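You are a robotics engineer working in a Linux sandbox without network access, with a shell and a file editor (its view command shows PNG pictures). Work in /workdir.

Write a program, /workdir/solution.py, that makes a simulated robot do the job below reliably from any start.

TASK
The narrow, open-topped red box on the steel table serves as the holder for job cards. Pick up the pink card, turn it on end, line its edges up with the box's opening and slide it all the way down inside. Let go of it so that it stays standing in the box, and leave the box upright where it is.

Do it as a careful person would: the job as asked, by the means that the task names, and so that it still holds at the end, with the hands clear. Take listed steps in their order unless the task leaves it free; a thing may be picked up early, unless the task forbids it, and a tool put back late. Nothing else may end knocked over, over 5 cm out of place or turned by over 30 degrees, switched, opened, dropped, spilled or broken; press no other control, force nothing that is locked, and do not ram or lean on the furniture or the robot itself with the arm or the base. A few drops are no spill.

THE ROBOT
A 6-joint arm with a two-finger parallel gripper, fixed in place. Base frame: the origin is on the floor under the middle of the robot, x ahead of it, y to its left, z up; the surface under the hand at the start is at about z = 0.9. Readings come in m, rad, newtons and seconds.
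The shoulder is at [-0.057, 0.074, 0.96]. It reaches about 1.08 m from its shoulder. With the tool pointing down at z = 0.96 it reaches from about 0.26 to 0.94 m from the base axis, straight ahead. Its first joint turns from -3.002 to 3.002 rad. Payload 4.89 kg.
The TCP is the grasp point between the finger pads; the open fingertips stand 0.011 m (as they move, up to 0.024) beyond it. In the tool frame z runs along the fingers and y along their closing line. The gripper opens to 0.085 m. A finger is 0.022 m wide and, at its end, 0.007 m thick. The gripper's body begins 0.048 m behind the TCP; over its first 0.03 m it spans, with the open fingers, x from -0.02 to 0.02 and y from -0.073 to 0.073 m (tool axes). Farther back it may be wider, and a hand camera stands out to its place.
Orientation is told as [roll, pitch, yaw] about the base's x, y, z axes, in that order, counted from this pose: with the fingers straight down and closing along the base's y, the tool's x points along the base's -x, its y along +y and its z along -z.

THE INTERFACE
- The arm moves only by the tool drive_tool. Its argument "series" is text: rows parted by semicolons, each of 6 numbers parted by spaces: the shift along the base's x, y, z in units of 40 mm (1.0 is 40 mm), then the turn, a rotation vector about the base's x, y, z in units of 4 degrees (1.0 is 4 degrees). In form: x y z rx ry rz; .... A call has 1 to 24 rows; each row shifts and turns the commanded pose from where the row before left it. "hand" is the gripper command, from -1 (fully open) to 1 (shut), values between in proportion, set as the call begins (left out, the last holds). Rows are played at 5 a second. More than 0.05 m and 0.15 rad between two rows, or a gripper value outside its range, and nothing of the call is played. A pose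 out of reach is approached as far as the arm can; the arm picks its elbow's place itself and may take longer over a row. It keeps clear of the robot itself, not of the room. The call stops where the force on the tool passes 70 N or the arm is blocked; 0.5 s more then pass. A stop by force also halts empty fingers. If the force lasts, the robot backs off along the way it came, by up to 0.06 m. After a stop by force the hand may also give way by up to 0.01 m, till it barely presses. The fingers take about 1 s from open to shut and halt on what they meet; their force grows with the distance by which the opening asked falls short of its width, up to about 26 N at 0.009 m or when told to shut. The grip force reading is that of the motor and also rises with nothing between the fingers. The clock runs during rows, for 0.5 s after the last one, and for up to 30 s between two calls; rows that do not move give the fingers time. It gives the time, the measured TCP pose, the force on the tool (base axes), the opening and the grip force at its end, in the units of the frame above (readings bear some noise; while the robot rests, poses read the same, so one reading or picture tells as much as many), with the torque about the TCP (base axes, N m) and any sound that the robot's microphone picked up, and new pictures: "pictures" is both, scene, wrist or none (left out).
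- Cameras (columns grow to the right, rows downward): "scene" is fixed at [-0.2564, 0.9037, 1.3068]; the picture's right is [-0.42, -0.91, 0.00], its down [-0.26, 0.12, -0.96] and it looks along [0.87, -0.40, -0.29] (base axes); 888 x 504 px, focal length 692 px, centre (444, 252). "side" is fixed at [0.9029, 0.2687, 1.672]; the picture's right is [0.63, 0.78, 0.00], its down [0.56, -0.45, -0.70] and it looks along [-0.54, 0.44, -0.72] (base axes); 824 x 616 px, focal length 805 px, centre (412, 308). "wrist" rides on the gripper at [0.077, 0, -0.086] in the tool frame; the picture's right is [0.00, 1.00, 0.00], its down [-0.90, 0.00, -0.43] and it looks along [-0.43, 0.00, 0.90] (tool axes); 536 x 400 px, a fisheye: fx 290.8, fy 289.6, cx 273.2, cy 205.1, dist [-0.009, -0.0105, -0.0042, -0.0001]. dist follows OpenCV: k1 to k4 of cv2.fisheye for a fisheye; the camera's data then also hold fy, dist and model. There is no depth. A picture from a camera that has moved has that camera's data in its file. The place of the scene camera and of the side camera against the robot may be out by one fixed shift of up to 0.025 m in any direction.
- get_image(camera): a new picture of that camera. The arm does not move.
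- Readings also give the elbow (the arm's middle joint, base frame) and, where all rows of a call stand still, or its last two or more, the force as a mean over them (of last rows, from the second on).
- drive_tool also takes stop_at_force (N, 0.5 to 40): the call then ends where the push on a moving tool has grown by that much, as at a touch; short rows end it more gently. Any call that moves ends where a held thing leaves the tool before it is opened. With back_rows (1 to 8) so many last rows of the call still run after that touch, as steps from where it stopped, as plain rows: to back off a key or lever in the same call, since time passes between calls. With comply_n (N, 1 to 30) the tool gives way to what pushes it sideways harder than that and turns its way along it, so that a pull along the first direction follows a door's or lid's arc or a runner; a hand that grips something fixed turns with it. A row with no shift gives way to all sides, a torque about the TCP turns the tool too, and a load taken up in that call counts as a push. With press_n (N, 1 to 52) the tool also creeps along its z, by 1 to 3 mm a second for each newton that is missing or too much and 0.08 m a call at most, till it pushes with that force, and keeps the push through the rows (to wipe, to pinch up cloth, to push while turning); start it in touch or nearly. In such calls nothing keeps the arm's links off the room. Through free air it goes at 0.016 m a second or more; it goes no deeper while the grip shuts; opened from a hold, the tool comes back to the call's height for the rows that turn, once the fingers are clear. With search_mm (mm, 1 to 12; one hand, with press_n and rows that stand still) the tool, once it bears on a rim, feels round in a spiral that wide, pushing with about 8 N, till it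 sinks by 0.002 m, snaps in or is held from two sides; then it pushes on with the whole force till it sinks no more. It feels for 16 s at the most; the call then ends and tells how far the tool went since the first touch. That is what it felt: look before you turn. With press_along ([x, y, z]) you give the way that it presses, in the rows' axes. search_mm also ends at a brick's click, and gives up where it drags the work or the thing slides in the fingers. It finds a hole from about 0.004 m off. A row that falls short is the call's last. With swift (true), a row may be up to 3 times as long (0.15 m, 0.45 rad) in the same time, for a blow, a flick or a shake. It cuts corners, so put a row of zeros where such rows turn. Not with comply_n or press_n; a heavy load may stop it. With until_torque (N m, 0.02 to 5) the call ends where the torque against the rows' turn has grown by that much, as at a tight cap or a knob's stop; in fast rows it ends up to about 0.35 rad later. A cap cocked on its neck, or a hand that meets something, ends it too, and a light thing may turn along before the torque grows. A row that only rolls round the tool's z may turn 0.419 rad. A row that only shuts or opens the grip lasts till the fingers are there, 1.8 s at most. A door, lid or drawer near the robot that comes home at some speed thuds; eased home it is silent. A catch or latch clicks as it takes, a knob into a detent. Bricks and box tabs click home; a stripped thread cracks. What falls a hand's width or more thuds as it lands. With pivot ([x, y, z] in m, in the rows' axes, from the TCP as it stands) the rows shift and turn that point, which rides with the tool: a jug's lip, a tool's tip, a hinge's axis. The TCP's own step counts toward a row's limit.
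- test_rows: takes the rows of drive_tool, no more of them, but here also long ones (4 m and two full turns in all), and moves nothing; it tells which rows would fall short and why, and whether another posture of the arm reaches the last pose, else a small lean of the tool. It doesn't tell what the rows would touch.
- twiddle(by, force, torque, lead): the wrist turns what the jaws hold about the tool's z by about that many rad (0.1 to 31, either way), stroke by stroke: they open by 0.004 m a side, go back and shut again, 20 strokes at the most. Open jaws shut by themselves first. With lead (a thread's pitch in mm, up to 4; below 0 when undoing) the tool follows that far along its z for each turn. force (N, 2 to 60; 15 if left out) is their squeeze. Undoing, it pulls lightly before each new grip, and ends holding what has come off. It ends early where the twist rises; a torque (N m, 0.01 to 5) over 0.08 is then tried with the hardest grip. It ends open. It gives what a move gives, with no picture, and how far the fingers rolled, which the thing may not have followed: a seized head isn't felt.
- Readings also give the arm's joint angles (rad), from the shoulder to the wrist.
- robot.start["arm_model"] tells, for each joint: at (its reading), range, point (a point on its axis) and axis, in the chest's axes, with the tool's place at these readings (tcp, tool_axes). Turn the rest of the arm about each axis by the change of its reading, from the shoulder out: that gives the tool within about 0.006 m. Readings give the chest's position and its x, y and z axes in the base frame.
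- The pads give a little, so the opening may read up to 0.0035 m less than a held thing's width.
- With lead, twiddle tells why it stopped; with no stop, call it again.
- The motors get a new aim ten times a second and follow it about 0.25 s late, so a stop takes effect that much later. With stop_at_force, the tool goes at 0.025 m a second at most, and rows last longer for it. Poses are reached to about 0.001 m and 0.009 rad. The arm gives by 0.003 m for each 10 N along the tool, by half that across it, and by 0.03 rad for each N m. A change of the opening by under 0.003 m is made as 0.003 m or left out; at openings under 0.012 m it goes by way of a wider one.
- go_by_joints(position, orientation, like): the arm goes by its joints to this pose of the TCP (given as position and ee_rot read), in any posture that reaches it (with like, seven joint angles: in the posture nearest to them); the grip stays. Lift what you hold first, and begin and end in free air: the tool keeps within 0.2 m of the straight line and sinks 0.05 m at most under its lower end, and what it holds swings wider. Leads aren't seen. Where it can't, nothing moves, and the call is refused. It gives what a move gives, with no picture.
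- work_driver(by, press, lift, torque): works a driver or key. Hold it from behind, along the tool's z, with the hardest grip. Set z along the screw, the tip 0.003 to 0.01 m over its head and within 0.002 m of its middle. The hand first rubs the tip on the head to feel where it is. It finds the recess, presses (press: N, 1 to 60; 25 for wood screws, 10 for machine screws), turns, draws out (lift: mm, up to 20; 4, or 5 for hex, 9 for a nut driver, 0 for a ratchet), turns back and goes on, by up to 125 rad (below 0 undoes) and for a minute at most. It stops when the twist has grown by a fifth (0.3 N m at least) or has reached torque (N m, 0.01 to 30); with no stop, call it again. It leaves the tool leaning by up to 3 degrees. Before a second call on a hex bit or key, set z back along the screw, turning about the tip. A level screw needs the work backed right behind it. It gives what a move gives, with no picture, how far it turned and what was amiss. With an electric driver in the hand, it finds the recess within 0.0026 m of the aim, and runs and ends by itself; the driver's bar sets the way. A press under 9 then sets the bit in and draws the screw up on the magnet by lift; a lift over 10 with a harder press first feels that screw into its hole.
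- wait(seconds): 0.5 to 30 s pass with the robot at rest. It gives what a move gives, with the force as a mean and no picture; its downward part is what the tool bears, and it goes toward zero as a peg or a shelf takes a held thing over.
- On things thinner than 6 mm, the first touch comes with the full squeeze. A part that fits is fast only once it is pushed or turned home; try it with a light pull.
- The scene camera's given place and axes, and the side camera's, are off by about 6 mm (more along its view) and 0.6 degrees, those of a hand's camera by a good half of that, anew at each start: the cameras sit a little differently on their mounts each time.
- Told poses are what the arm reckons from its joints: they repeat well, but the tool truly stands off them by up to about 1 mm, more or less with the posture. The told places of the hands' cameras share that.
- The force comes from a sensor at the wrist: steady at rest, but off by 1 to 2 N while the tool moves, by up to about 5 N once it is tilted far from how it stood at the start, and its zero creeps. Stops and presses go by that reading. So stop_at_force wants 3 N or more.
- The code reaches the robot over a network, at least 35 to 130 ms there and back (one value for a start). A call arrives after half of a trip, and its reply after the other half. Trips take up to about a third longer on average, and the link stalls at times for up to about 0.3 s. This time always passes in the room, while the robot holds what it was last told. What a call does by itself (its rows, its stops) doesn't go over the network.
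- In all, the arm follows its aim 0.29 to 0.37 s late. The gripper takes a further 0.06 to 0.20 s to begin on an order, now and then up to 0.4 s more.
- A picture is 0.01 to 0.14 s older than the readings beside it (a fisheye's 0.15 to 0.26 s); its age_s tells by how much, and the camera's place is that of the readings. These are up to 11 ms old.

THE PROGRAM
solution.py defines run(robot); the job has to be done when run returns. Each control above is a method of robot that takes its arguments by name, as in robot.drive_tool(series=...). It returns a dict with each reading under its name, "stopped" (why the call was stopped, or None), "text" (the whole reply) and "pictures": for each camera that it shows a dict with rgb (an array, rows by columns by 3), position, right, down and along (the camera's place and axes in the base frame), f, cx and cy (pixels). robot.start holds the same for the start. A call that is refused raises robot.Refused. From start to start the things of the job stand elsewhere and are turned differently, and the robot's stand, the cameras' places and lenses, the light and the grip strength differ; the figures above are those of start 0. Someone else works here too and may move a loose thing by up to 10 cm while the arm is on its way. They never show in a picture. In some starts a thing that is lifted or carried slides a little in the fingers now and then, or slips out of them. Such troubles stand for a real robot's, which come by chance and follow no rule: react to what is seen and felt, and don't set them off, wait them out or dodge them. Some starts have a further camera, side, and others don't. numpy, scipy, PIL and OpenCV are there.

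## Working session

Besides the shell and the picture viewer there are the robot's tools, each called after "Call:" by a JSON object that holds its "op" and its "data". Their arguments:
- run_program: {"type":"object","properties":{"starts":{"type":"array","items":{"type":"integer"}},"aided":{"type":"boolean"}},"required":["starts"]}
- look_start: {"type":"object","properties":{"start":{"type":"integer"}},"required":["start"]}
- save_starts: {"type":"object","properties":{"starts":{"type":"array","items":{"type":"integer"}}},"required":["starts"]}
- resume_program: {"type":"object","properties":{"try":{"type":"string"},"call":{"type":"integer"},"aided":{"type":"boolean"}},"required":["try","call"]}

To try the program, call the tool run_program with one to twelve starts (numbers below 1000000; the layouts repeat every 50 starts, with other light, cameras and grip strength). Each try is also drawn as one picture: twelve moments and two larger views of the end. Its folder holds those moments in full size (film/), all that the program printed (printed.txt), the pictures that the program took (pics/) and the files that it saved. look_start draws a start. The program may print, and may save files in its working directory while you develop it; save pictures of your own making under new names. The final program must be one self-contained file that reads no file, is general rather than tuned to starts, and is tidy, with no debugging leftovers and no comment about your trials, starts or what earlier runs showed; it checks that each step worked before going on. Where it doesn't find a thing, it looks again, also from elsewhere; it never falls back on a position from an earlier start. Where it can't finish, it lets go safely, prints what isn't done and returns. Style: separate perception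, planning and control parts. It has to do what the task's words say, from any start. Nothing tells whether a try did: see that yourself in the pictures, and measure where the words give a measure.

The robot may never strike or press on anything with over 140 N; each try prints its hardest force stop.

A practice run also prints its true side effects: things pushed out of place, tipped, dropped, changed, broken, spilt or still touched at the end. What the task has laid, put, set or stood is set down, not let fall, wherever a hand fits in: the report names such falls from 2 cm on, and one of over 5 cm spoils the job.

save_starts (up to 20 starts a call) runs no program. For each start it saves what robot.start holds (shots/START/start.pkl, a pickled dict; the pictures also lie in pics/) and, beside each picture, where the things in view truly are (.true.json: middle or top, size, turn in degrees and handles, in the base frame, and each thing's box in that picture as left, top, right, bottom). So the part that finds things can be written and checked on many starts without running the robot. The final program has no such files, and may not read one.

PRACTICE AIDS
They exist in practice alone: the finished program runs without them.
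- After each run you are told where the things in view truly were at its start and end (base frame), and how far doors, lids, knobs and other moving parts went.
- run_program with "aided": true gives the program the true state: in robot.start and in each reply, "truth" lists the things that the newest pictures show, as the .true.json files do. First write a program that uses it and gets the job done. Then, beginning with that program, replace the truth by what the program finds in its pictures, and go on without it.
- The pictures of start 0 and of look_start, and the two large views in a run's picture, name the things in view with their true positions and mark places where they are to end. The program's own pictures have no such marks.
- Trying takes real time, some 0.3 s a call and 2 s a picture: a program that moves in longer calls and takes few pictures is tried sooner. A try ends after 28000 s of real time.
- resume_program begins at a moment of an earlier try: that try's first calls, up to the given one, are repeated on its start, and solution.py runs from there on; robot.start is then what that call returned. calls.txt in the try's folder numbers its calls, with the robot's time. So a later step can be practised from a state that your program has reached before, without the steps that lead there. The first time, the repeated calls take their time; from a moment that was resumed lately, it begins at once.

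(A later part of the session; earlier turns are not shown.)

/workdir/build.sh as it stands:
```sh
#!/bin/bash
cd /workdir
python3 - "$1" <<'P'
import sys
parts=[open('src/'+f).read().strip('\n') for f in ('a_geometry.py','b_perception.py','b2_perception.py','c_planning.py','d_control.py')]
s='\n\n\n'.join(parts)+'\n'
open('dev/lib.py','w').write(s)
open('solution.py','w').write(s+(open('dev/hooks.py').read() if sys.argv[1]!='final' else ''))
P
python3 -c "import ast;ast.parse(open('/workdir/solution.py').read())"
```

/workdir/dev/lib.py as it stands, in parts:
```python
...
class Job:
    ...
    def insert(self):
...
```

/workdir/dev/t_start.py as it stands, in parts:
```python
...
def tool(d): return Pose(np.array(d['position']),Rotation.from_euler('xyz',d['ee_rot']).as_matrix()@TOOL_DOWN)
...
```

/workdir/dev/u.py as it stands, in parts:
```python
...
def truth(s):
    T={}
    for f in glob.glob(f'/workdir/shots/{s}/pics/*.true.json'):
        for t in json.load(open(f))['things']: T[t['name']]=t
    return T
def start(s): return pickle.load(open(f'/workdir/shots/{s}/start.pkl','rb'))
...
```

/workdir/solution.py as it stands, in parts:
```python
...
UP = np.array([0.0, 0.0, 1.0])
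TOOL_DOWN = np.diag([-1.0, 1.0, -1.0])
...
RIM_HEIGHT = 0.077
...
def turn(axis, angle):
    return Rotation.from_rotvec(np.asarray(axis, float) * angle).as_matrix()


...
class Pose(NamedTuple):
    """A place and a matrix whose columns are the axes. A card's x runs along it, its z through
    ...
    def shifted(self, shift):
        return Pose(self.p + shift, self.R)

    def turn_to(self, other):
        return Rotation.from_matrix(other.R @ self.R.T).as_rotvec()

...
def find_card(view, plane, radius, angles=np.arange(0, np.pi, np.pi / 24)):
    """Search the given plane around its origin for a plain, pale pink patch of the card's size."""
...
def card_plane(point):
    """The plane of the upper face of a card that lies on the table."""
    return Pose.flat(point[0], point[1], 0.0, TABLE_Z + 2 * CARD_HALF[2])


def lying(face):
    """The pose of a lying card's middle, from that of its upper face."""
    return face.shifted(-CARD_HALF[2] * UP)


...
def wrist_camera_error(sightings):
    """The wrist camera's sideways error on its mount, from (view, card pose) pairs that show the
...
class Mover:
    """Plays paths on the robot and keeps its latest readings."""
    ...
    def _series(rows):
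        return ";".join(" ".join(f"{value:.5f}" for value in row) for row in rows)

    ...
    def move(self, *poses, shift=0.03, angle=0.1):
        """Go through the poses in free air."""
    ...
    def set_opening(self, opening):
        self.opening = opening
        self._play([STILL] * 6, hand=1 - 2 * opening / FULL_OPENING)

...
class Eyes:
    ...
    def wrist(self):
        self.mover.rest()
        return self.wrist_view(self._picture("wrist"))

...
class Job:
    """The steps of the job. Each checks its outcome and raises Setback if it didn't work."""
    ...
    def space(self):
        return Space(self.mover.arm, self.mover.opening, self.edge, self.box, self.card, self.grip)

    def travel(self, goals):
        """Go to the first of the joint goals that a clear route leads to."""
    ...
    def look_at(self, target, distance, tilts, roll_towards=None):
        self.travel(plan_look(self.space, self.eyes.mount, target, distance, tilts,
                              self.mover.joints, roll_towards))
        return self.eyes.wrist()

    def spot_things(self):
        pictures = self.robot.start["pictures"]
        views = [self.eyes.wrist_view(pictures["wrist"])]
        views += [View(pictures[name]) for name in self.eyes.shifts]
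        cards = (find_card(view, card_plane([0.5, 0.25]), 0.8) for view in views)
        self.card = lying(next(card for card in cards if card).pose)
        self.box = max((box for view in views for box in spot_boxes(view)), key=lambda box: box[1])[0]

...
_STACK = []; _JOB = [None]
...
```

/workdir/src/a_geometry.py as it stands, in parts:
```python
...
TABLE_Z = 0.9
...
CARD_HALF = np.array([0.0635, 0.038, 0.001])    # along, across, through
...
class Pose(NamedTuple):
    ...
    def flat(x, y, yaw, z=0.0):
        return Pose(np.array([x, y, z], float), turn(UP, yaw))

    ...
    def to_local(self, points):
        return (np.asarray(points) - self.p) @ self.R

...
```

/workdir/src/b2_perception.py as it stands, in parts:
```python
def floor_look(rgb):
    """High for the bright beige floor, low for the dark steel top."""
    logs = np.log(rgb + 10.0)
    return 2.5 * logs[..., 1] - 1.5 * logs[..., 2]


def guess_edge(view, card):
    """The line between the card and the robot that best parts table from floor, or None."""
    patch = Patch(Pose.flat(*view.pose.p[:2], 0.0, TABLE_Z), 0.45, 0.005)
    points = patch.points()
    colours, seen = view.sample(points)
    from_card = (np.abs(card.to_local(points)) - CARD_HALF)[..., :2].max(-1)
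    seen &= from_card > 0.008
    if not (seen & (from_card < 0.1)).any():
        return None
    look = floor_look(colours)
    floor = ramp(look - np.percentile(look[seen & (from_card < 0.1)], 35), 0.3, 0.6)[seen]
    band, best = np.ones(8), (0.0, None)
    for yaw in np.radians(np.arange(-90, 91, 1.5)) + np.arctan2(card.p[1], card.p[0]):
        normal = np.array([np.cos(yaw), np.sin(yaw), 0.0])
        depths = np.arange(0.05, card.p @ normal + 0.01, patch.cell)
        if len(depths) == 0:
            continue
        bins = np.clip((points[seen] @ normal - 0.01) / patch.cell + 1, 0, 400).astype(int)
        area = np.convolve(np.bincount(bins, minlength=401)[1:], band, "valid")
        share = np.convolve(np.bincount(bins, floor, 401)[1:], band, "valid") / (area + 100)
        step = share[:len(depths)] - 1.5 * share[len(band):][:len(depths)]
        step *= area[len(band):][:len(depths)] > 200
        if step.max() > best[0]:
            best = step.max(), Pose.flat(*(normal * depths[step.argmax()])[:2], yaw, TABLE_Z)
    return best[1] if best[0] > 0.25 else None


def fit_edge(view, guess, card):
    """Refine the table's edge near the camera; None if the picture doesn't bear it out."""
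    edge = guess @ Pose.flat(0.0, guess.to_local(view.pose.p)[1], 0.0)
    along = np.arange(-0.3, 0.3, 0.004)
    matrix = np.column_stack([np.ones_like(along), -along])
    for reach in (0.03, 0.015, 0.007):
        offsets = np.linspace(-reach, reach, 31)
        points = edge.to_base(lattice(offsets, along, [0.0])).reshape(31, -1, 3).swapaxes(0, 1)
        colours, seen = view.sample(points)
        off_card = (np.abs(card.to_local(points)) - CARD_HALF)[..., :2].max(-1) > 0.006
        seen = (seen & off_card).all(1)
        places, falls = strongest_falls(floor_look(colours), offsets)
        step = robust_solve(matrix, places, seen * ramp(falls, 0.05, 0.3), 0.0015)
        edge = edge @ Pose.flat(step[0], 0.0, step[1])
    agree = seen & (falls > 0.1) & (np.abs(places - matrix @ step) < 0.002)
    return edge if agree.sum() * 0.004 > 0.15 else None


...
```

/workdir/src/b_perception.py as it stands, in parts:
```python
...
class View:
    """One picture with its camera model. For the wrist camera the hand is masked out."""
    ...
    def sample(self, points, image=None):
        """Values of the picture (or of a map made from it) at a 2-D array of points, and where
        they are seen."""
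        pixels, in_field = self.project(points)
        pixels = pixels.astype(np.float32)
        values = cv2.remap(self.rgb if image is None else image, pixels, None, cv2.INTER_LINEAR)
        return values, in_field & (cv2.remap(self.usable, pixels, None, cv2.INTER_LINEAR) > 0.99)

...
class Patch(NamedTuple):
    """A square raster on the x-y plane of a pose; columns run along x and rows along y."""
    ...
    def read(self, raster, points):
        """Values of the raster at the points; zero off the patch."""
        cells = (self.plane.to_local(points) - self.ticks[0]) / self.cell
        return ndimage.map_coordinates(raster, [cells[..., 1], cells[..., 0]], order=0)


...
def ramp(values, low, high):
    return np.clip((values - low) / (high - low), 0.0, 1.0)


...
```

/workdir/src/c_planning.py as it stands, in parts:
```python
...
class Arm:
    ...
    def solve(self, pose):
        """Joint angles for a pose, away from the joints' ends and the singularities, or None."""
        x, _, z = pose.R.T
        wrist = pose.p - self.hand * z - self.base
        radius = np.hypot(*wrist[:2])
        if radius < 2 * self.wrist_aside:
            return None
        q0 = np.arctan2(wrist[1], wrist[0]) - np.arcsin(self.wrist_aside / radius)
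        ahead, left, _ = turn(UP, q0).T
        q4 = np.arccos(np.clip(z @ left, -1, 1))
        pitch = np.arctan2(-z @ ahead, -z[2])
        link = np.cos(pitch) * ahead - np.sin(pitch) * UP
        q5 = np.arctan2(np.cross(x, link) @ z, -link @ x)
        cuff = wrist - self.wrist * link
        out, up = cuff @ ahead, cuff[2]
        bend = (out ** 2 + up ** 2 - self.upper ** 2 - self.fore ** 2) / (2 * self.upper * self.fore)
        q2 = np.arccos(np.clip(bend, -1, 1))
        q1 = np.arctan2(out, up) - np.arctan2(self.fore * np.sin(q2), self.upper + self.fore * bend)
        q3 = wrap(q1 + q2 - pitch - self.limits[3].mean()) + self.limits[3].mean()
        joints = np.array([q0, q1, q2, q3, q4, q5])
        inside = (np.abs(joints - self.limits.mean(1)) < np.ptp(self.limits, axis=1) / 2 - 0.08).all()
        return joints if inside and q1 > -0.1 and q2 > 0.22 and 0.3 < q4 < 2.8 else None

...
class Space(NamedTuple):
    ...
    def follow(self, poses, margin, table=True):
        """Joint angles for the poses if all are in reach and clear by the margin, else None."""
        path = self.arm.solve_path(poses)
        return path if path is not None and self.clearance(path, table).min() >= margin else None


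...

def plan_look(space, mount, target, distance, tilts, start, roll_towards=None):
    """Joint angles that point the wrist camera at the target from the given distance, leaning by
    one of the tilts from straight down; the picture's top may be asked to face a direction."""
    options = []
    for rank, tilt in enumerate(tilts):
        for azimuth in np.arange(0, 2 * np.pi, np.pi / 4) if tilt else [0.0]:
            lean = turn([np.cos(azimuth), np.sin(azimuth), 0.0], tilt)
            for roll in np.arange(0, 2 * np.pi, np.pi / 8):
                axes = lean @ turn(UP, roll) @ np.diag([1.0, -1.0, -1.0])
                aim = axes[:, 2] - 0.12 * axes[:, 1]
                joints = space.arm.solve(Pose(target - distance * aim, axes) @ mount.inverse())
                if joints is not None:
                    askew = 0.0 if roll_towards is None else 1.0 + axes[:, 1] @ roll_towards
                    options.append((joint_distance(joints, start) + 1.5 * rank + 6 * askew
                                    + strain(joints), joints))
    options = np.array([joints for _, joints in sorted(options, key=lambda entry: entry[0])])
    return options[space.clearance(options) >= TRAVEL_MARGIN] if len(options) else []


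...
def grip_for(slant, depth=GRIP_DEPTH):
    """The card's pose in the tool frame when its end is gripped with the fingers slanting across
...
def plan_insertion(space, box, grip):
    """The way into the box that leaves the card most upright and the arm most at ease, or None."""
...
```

View /tmp/a.png

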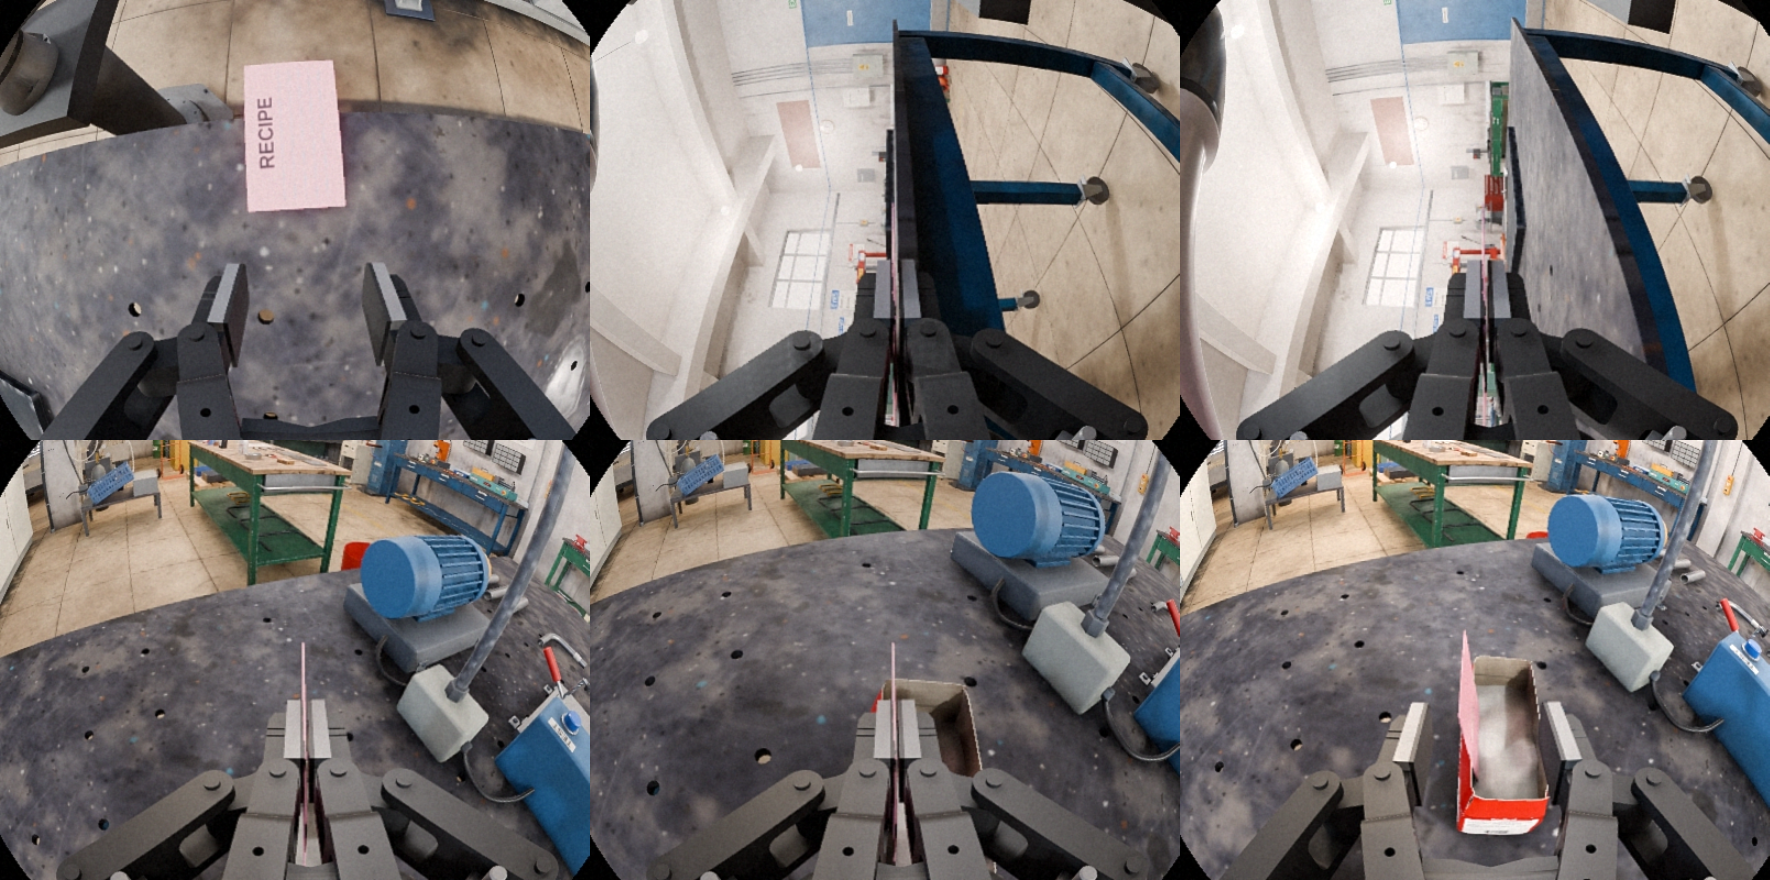

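```bash
cd /workdir; ./build.sh dev; cat >> solution.py <<'E'
def run(robot):
    m=Mover(robot); arm=m.arm
    import re
    for q0 in (-1.2,-0.9,-0.6,-0.3,0,0.3,0.6,0.9,1.2):
        out=[]
        for z in (0.924,1.1):
          last=None
          for out_r in np.arange(0.34,0.05,-0.02):
            ahead,left,_=turn(UP,q0).T
            def P(r,z): return Pose(arm.base*[1,1,0]+ahead*(r+0.1)+left*arm.wrist_aside+z*UP,turn(UP,q0)@TOOL_DOWN)
            poses=[P(0.4,1.15),P(0.4,z),P(out_r,z)]
            prev=[m.tool]+poses
            rows=[np.append((b.p-a.p)/0.04,a.turn_to(b)/np.radians(4)) for a,b in zip(prev,poses)]
            mid=[Pose(arm.base*[1,1,0]+turn(UP,a)@[0.5,0.134,1.15],turn(UP,a)@TOOL_DOWN) for a in np.linspace(m.joints[0],q0,5)]
            poses=mid+poses[1:]; prev=[m.tool]+poses
            rows=[np.append((b.p-a.p)/0.04,a.turn_to(b)/np.radians(4)) for a,b in zip(prev,poses)]
            r=robot.test_rows(series=m._series(rows))
            up=z+arm.hand-0.96; bend=(out_r**2+up**2-arm.upper**2-arm.fore**2)/(2*arm.upper*arm.fore); q2=np.arccos(bend); q1=np.arctan2(out_r,up)-np.arctan2(arm.fore*np.sin(q2),arm.upper+arm.fore*bend)
            if r.get('would fall short'):
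                out.append('z%.2f ok to %s FAIL out %.2f q1 %.2f q2 %.2f %s'%(z,last,out_r,q1,q2,str(r['would fall short'])[-70:])); break
            last='%.2f q1 %.2f'%(out_r,q1)
          else: out.append('z%.2f all ok %s'%(z,last))
        print(q0,*out,sep=' | ')
E
```

```text
(no output)
```

Call:
{"op": "run_program", "data": {"starts": [50], "aided": true}}

```text
start 50: the program ran to its end; ended at 13 s after 222 calls; force stops 0; side effects: none; picture: runs/014_start50/film.png
truly, at the start (base frame, m): job card middle [0.431, 0.558, 0.901], turned 107.0 degrees; tea box top [0.676, 0.827, 0.903], turned 62.0 degrees
truly, at the end (base frame, m): job card middle [0.431, 0.558, 0.901], turned 107.0 degrees; tea box top [0.676, 0.827, 0.903], turned 62.0 degrees
-1.2 | z0.92 all ok 0.06 q1 -0.88 | z1.10 all ok 0.06 q1 -0.85
-0.9 | z0.92 all ok 0.06 q1 -0.88 | z1.10 all ok 0.06 q1 -0.85
-0.6 | z0.92 all ok 0.06 q1 -0.88 | z1.10 all ok 0.06 q1 -0.85
-0.3 | z0.92 all ok 0.06 q1 -0.88 | z1.10 all ok 0.06 q1 -0.85
0 | z0.92 all ok 0.06 q1 -0.88 | z1.10 all ok 0.06 q1 -0.85
0.3 | z0.92 all ok 0.06 q1 -0.88 | z1.10 all ok 0.06 q1 -0.85
0.6 | z0.92 ok to 0.20 q1 -0.34 FAIL out 0.18 q1 -0.40 q2 2.46  with the tool turned by [-0.209, -0.14, 0.0] rad about the base axes) | z1.10 ok to 0.24 q1 -0.37 FAIL out 0.22 q1 -0.42 q2 2.00  with the tool turned by [-0.262, 0.052, 0.0] rad about the base axes)
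0.9 | z0.92 ok to 0.22 q1 -0.27 FAIL out 0.20 q1 -0.34 q2 2.43 with the tool turned by [-0.157, -0.209, 0.0] rad about the base axes) | z1.10 ok to 0.28 q1 -0.26 FAIL out 0.26 q1 -0.31 q2 1.94 with the tool turned by [-0.157, -0.209, 0.0] rad about the base axes)
1.2 | z0.92 ok to 0.22 q1 -0.27 FAIL out 0.20 q1 -0.34 q2 2.43 with the tool turned by [-0.244, -0.105, 0.0] rad about the base axes) | z1.10 ok to 0.28 q1 -0.26 FAIL out 0.26 q1 -0.31 q2 1.94 with the tool turned by [-0.244, -0.105, 0.0] rad about the base axes)
```

```bash
cd /workdir; python3 - <<'E'
p='/workdir/src/c_planning.py'; s=open(p).read()
s=s.replace('''        return joints if inside and q1 > -0.1 and q2 > 0.22 and 0.3 < q4 < 2.8 else None''','''        off_mast = q1 > (-0.23 if q0 > 0.3 else -0.5)
        return joints if inside and off_mast and q2 > 0.22 and 0.3 < q4 < 2.8 else None''')
open(p,'w').write(s)
p='/workdir/src/b2_perception.py'; s=open(p).read()
a=s.index('def guess_edge'); b=s.index('def fit_edge')
s=s[:a]+'''def guess_edge(views, card):
    """The line between the card and the robot that best parts table from floor, or None."""
    patch = Patch(Pose.flat(*(0.7 * card.p[:2]), 0.0, TABLE_Z), 0.55, 0.006)
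    points = patch.points()
    from_card = (np.abs(card.to_local(points)) - CARD_HALF)[..., :2].max(-1)
    area, floor = np.zeros((2, *from_card.shape))
    for view in views:
        colours, seen = view.sample(points)
        seen &= from_card > 0.02
        if (seen & (from_card < 0.12)).any():
            look = floor_look(colours)
            area += seen
            floor += seen * ramp(look - np.percentile(look[seen & (from_card < 0.12)], 35), 0.3, 0.6)
    band, best = np.ones(10), (0.25, None)
    for yaw in np.radians(np.arange(-90, 91, 1.5)) + np.arctan2(card.p[1], card.p[0]):
        normal = turn(UP, yaw)[:, 0]
        depths = np.arange(len(band), (card.p @ normal + 0.02) / patch.cell) * patch.cell
        bins = np.clip(points @ normal / patch.cell + 1, 0, 400).astype(int).ravel()
        seen, bright = (np.convolve(np.bincount(bins, values.ravel(), 401)[1:], band, "valid")
                        for values in (area, floor))
        share = bright / (seen + 300)
        step = share[:len(depths)] - 1.5 * share[len(band):][:len(depths)]
        step *= seen[len(band):][:len(depths)] > 400
        if step.max(initial=0.0) > best[0]:
            best = step.max(), Pose.flat(*(normal * depths[step.argmax()])[:2], yaw, TABLE_Z)
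    return best[1]


'''+s[b:]
open(p,'w').write(s)
E
./build.sh dev; cat > /tmp/t.py <<'E'
import sys,time; sys.path.insert(0,'/workdir/dev')
from lg import *
for s in range(30):
    d=start(s); T=truth(s); c=T['job card']
    card=Pose.flat(*c['centre'][:2],np.radians(c['yaw']),0.901)
    m=Mover(type('R',(),{'start':d})); w=View(d['pictures']['wrist'],0.0,m.tool,0.085); sc=View(d['pictures']['scene']); sd=View(d['pictures']['side'])
    out=[]
    for V in ([w],[sc],[sd],[w,sc],[w,sc,sd]):
        e=guess_edge(V,card); out.append('   none    ' if e is None else '%.3f %5.1f'%(e.to_local(card.p)[0],np.degrees(e.yaw)))
    print(s,*out,sep=' | ')
E
python3 /tmp/t.py
```

```text
0 | 0.236   2.8 | 0.213  -0.2 | 0.194   2.8 | 0.236   2.8 | 0.213  -0.2
1 |    none     | 0.067   1.4 | 0.045   2.9 | 0.067   1.4 | 0.058  -0.1
2 | 0.180   2.8 | 0.190   1.3 | 0.174   2.8 | 0.180   2.8 | 0.180   2.8
3 | 0.094   3.2 | 0.057   0.2 | 0.036   1.7 | 0.060   1.7 | 0.045   0.2
4 |    none     | 0.296  15.9 | 0.229   2.4 | 0.296  15.9 | 0.255  11.4
5 | 0.255   3.6 |    none     | 0.267   3.6 | 0.255   3.6 | 0.261   3.6
6 | 0.324   1.9 | -0.019  63.4 | 0.325   3.4 | 0.316   0.4 | 0.318   1.9
7 | 0.350   3.4 | 0.360  -2.6 | 0.359   1.9 | 0.353   1.9 | 0.353   1.9
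8 | 0.037   2.0 | 0.092   9.5 | 0.037   2.0 | 0.037   2.0 | 0.037   2.0
9 | 0.142   3.4 | 0.252  58.9 | 0.099   1.9 | 0.102   0.4 | 0.099   1.9
10 |    none     | 0.245   2.6 | 0.245   2.6 | 0.251   2.6 | 0.245   2.6
11 |    none     |    none     | 0.094   2.9 |    none     | 0.094   2.9
12 | 0.198   8.7 |    none     | 0.188   2.7 |    none     | 0.182   4.2
13 | 0.200  -0.0 | 0.186   3.0 | 0.181   1.5 | 0.186   3.0 | 0.186   3.0
14 |    none     | 0.083   2.7 | 0.071   2.7 | 0.083   2.7 | 0.077   2.7
15 | 0.068   2.0 | 0.041   5.0 | 0.028   3.5 | 0.056   2.0 | 0.035   5.0
16 |    none     | 0.123   3.0 | 0.188 -10.5 | 0.123   3.0 | 0.123   3.0
17 | 0.197   1.9 |    none     | 0.167   3.4 | 0.197   1.9 | 0.173   3.4
18 |    none     | 0.148   0.8 | 0.124   0.8 | 0.147   2.3 | 0.136   0.8
19 | 0.309   7.2 | 0.075  67.2 | 0.265   2.7 | 0.288   4.2 | 0.265   2.7
20 |    none     |    none     | 0.288   1.7 |    none     |    none    
21 | 0.154   2.3 | 0.152   0.8 | -0.020  68.3 | 0.154   2.3 | 0.154   2.3
22 | 0.221  -1.0 | 0.227   5.0 | 0.232   3.5 | 0.220   3.5 | 0.220   3.5
23 | 0.184 -42.0 | -0.003  24.0 | 0.207 -40.5 | 0.178 -42.0 | 0.184 -43.5
24 | 0.059   7.9 | 0.039   1.9 | 0.027   1.9 | 0.039   1.9 | 0.031   3.4
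25 | 0.111   1.9 |    none     | 0.105   1.9 |    none     | 0.105   1.9
26 | 0.155   2.8 | 0.161  -3.2 | 0.163   8.8 | 0.145   1.3 | 0.137   2.8
27 | 0.243   5.2 | 0.233   0.7 | 0.248   3.7 | 0.228   2.2 | 0.234   2.2
28 | 0.093   2.2 |    none     | 0.081   2.2 | 0.093   2.2 | 0.081   2.2
29 | 0.233   1.7 | 0.197   1.7 | 0.214   3.2 | 0.203   0.2 | 0.203   1.7
```

```bash
cd /workdir; python3 - <<'E'
p='/workdir/src/c_planning.py'; s=open(p).read()
s=s.replace("def plan_look(space, mount, target, distance, tilts, start, roll_towards=None):","def plan_look(space, mount, target, distance, tilts, start, roll_towards=None, lift=0.12):")
s=s.replace("aim = axes[:, 2] - 0.12 * axes[:, 1]","aim = axes[:, 2] - lift * axes[:, 1]")
open(p,'w').write(s)
E
./build.sh dev; cat >> solution.py <<'E'
def _collect(self):
    self.spot_things(); m=self.mover
    out=np.array([-1.,0,0]); sightings=[]
    for facing in (-out,out):
        view=self.look_at(self.card.p-0.03*facing,0.28,(0.0,0.2),facing)
        found=find_card(view,card_plane(self.card.p),0.15)
        if found: self.card=lying(found.pose); sightings.append((view,found.pose))
    self.eyes.wrist_error+=wrist_camera_error(sightings); print('werr',self.eyes.wrist_error)
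    _STACK.append('walk')
    for k in range(5):
        P=m.tool.shifted(0.08*out)
        if P.p[0]<0.24 or self.space.follow([P],0.03) is None: break
        m.move(P); self.eyes.wrist()
    _STACK[-1]='box'
    self.look_at(self.box.p+RIM_HEIGHT*UP,0.27,(0.45,0.65,0.85))
    m.set_opening(0.0)
    self.edge=Pose.flat(0.2,0,0,0.9)
    plan=plan_insertion(self.space,self.box,grip_for(0.9))
    if plan:
        self.travel(plan_look(self.space,self.eyes.mount,self.box.p+0.05*UP,0.3,(0.45,0.65,0.85),plan.joints[0],None,0.33)); self.eyes.wrist()
Job.attempt=_collect
E
```

```text
(no output)
```

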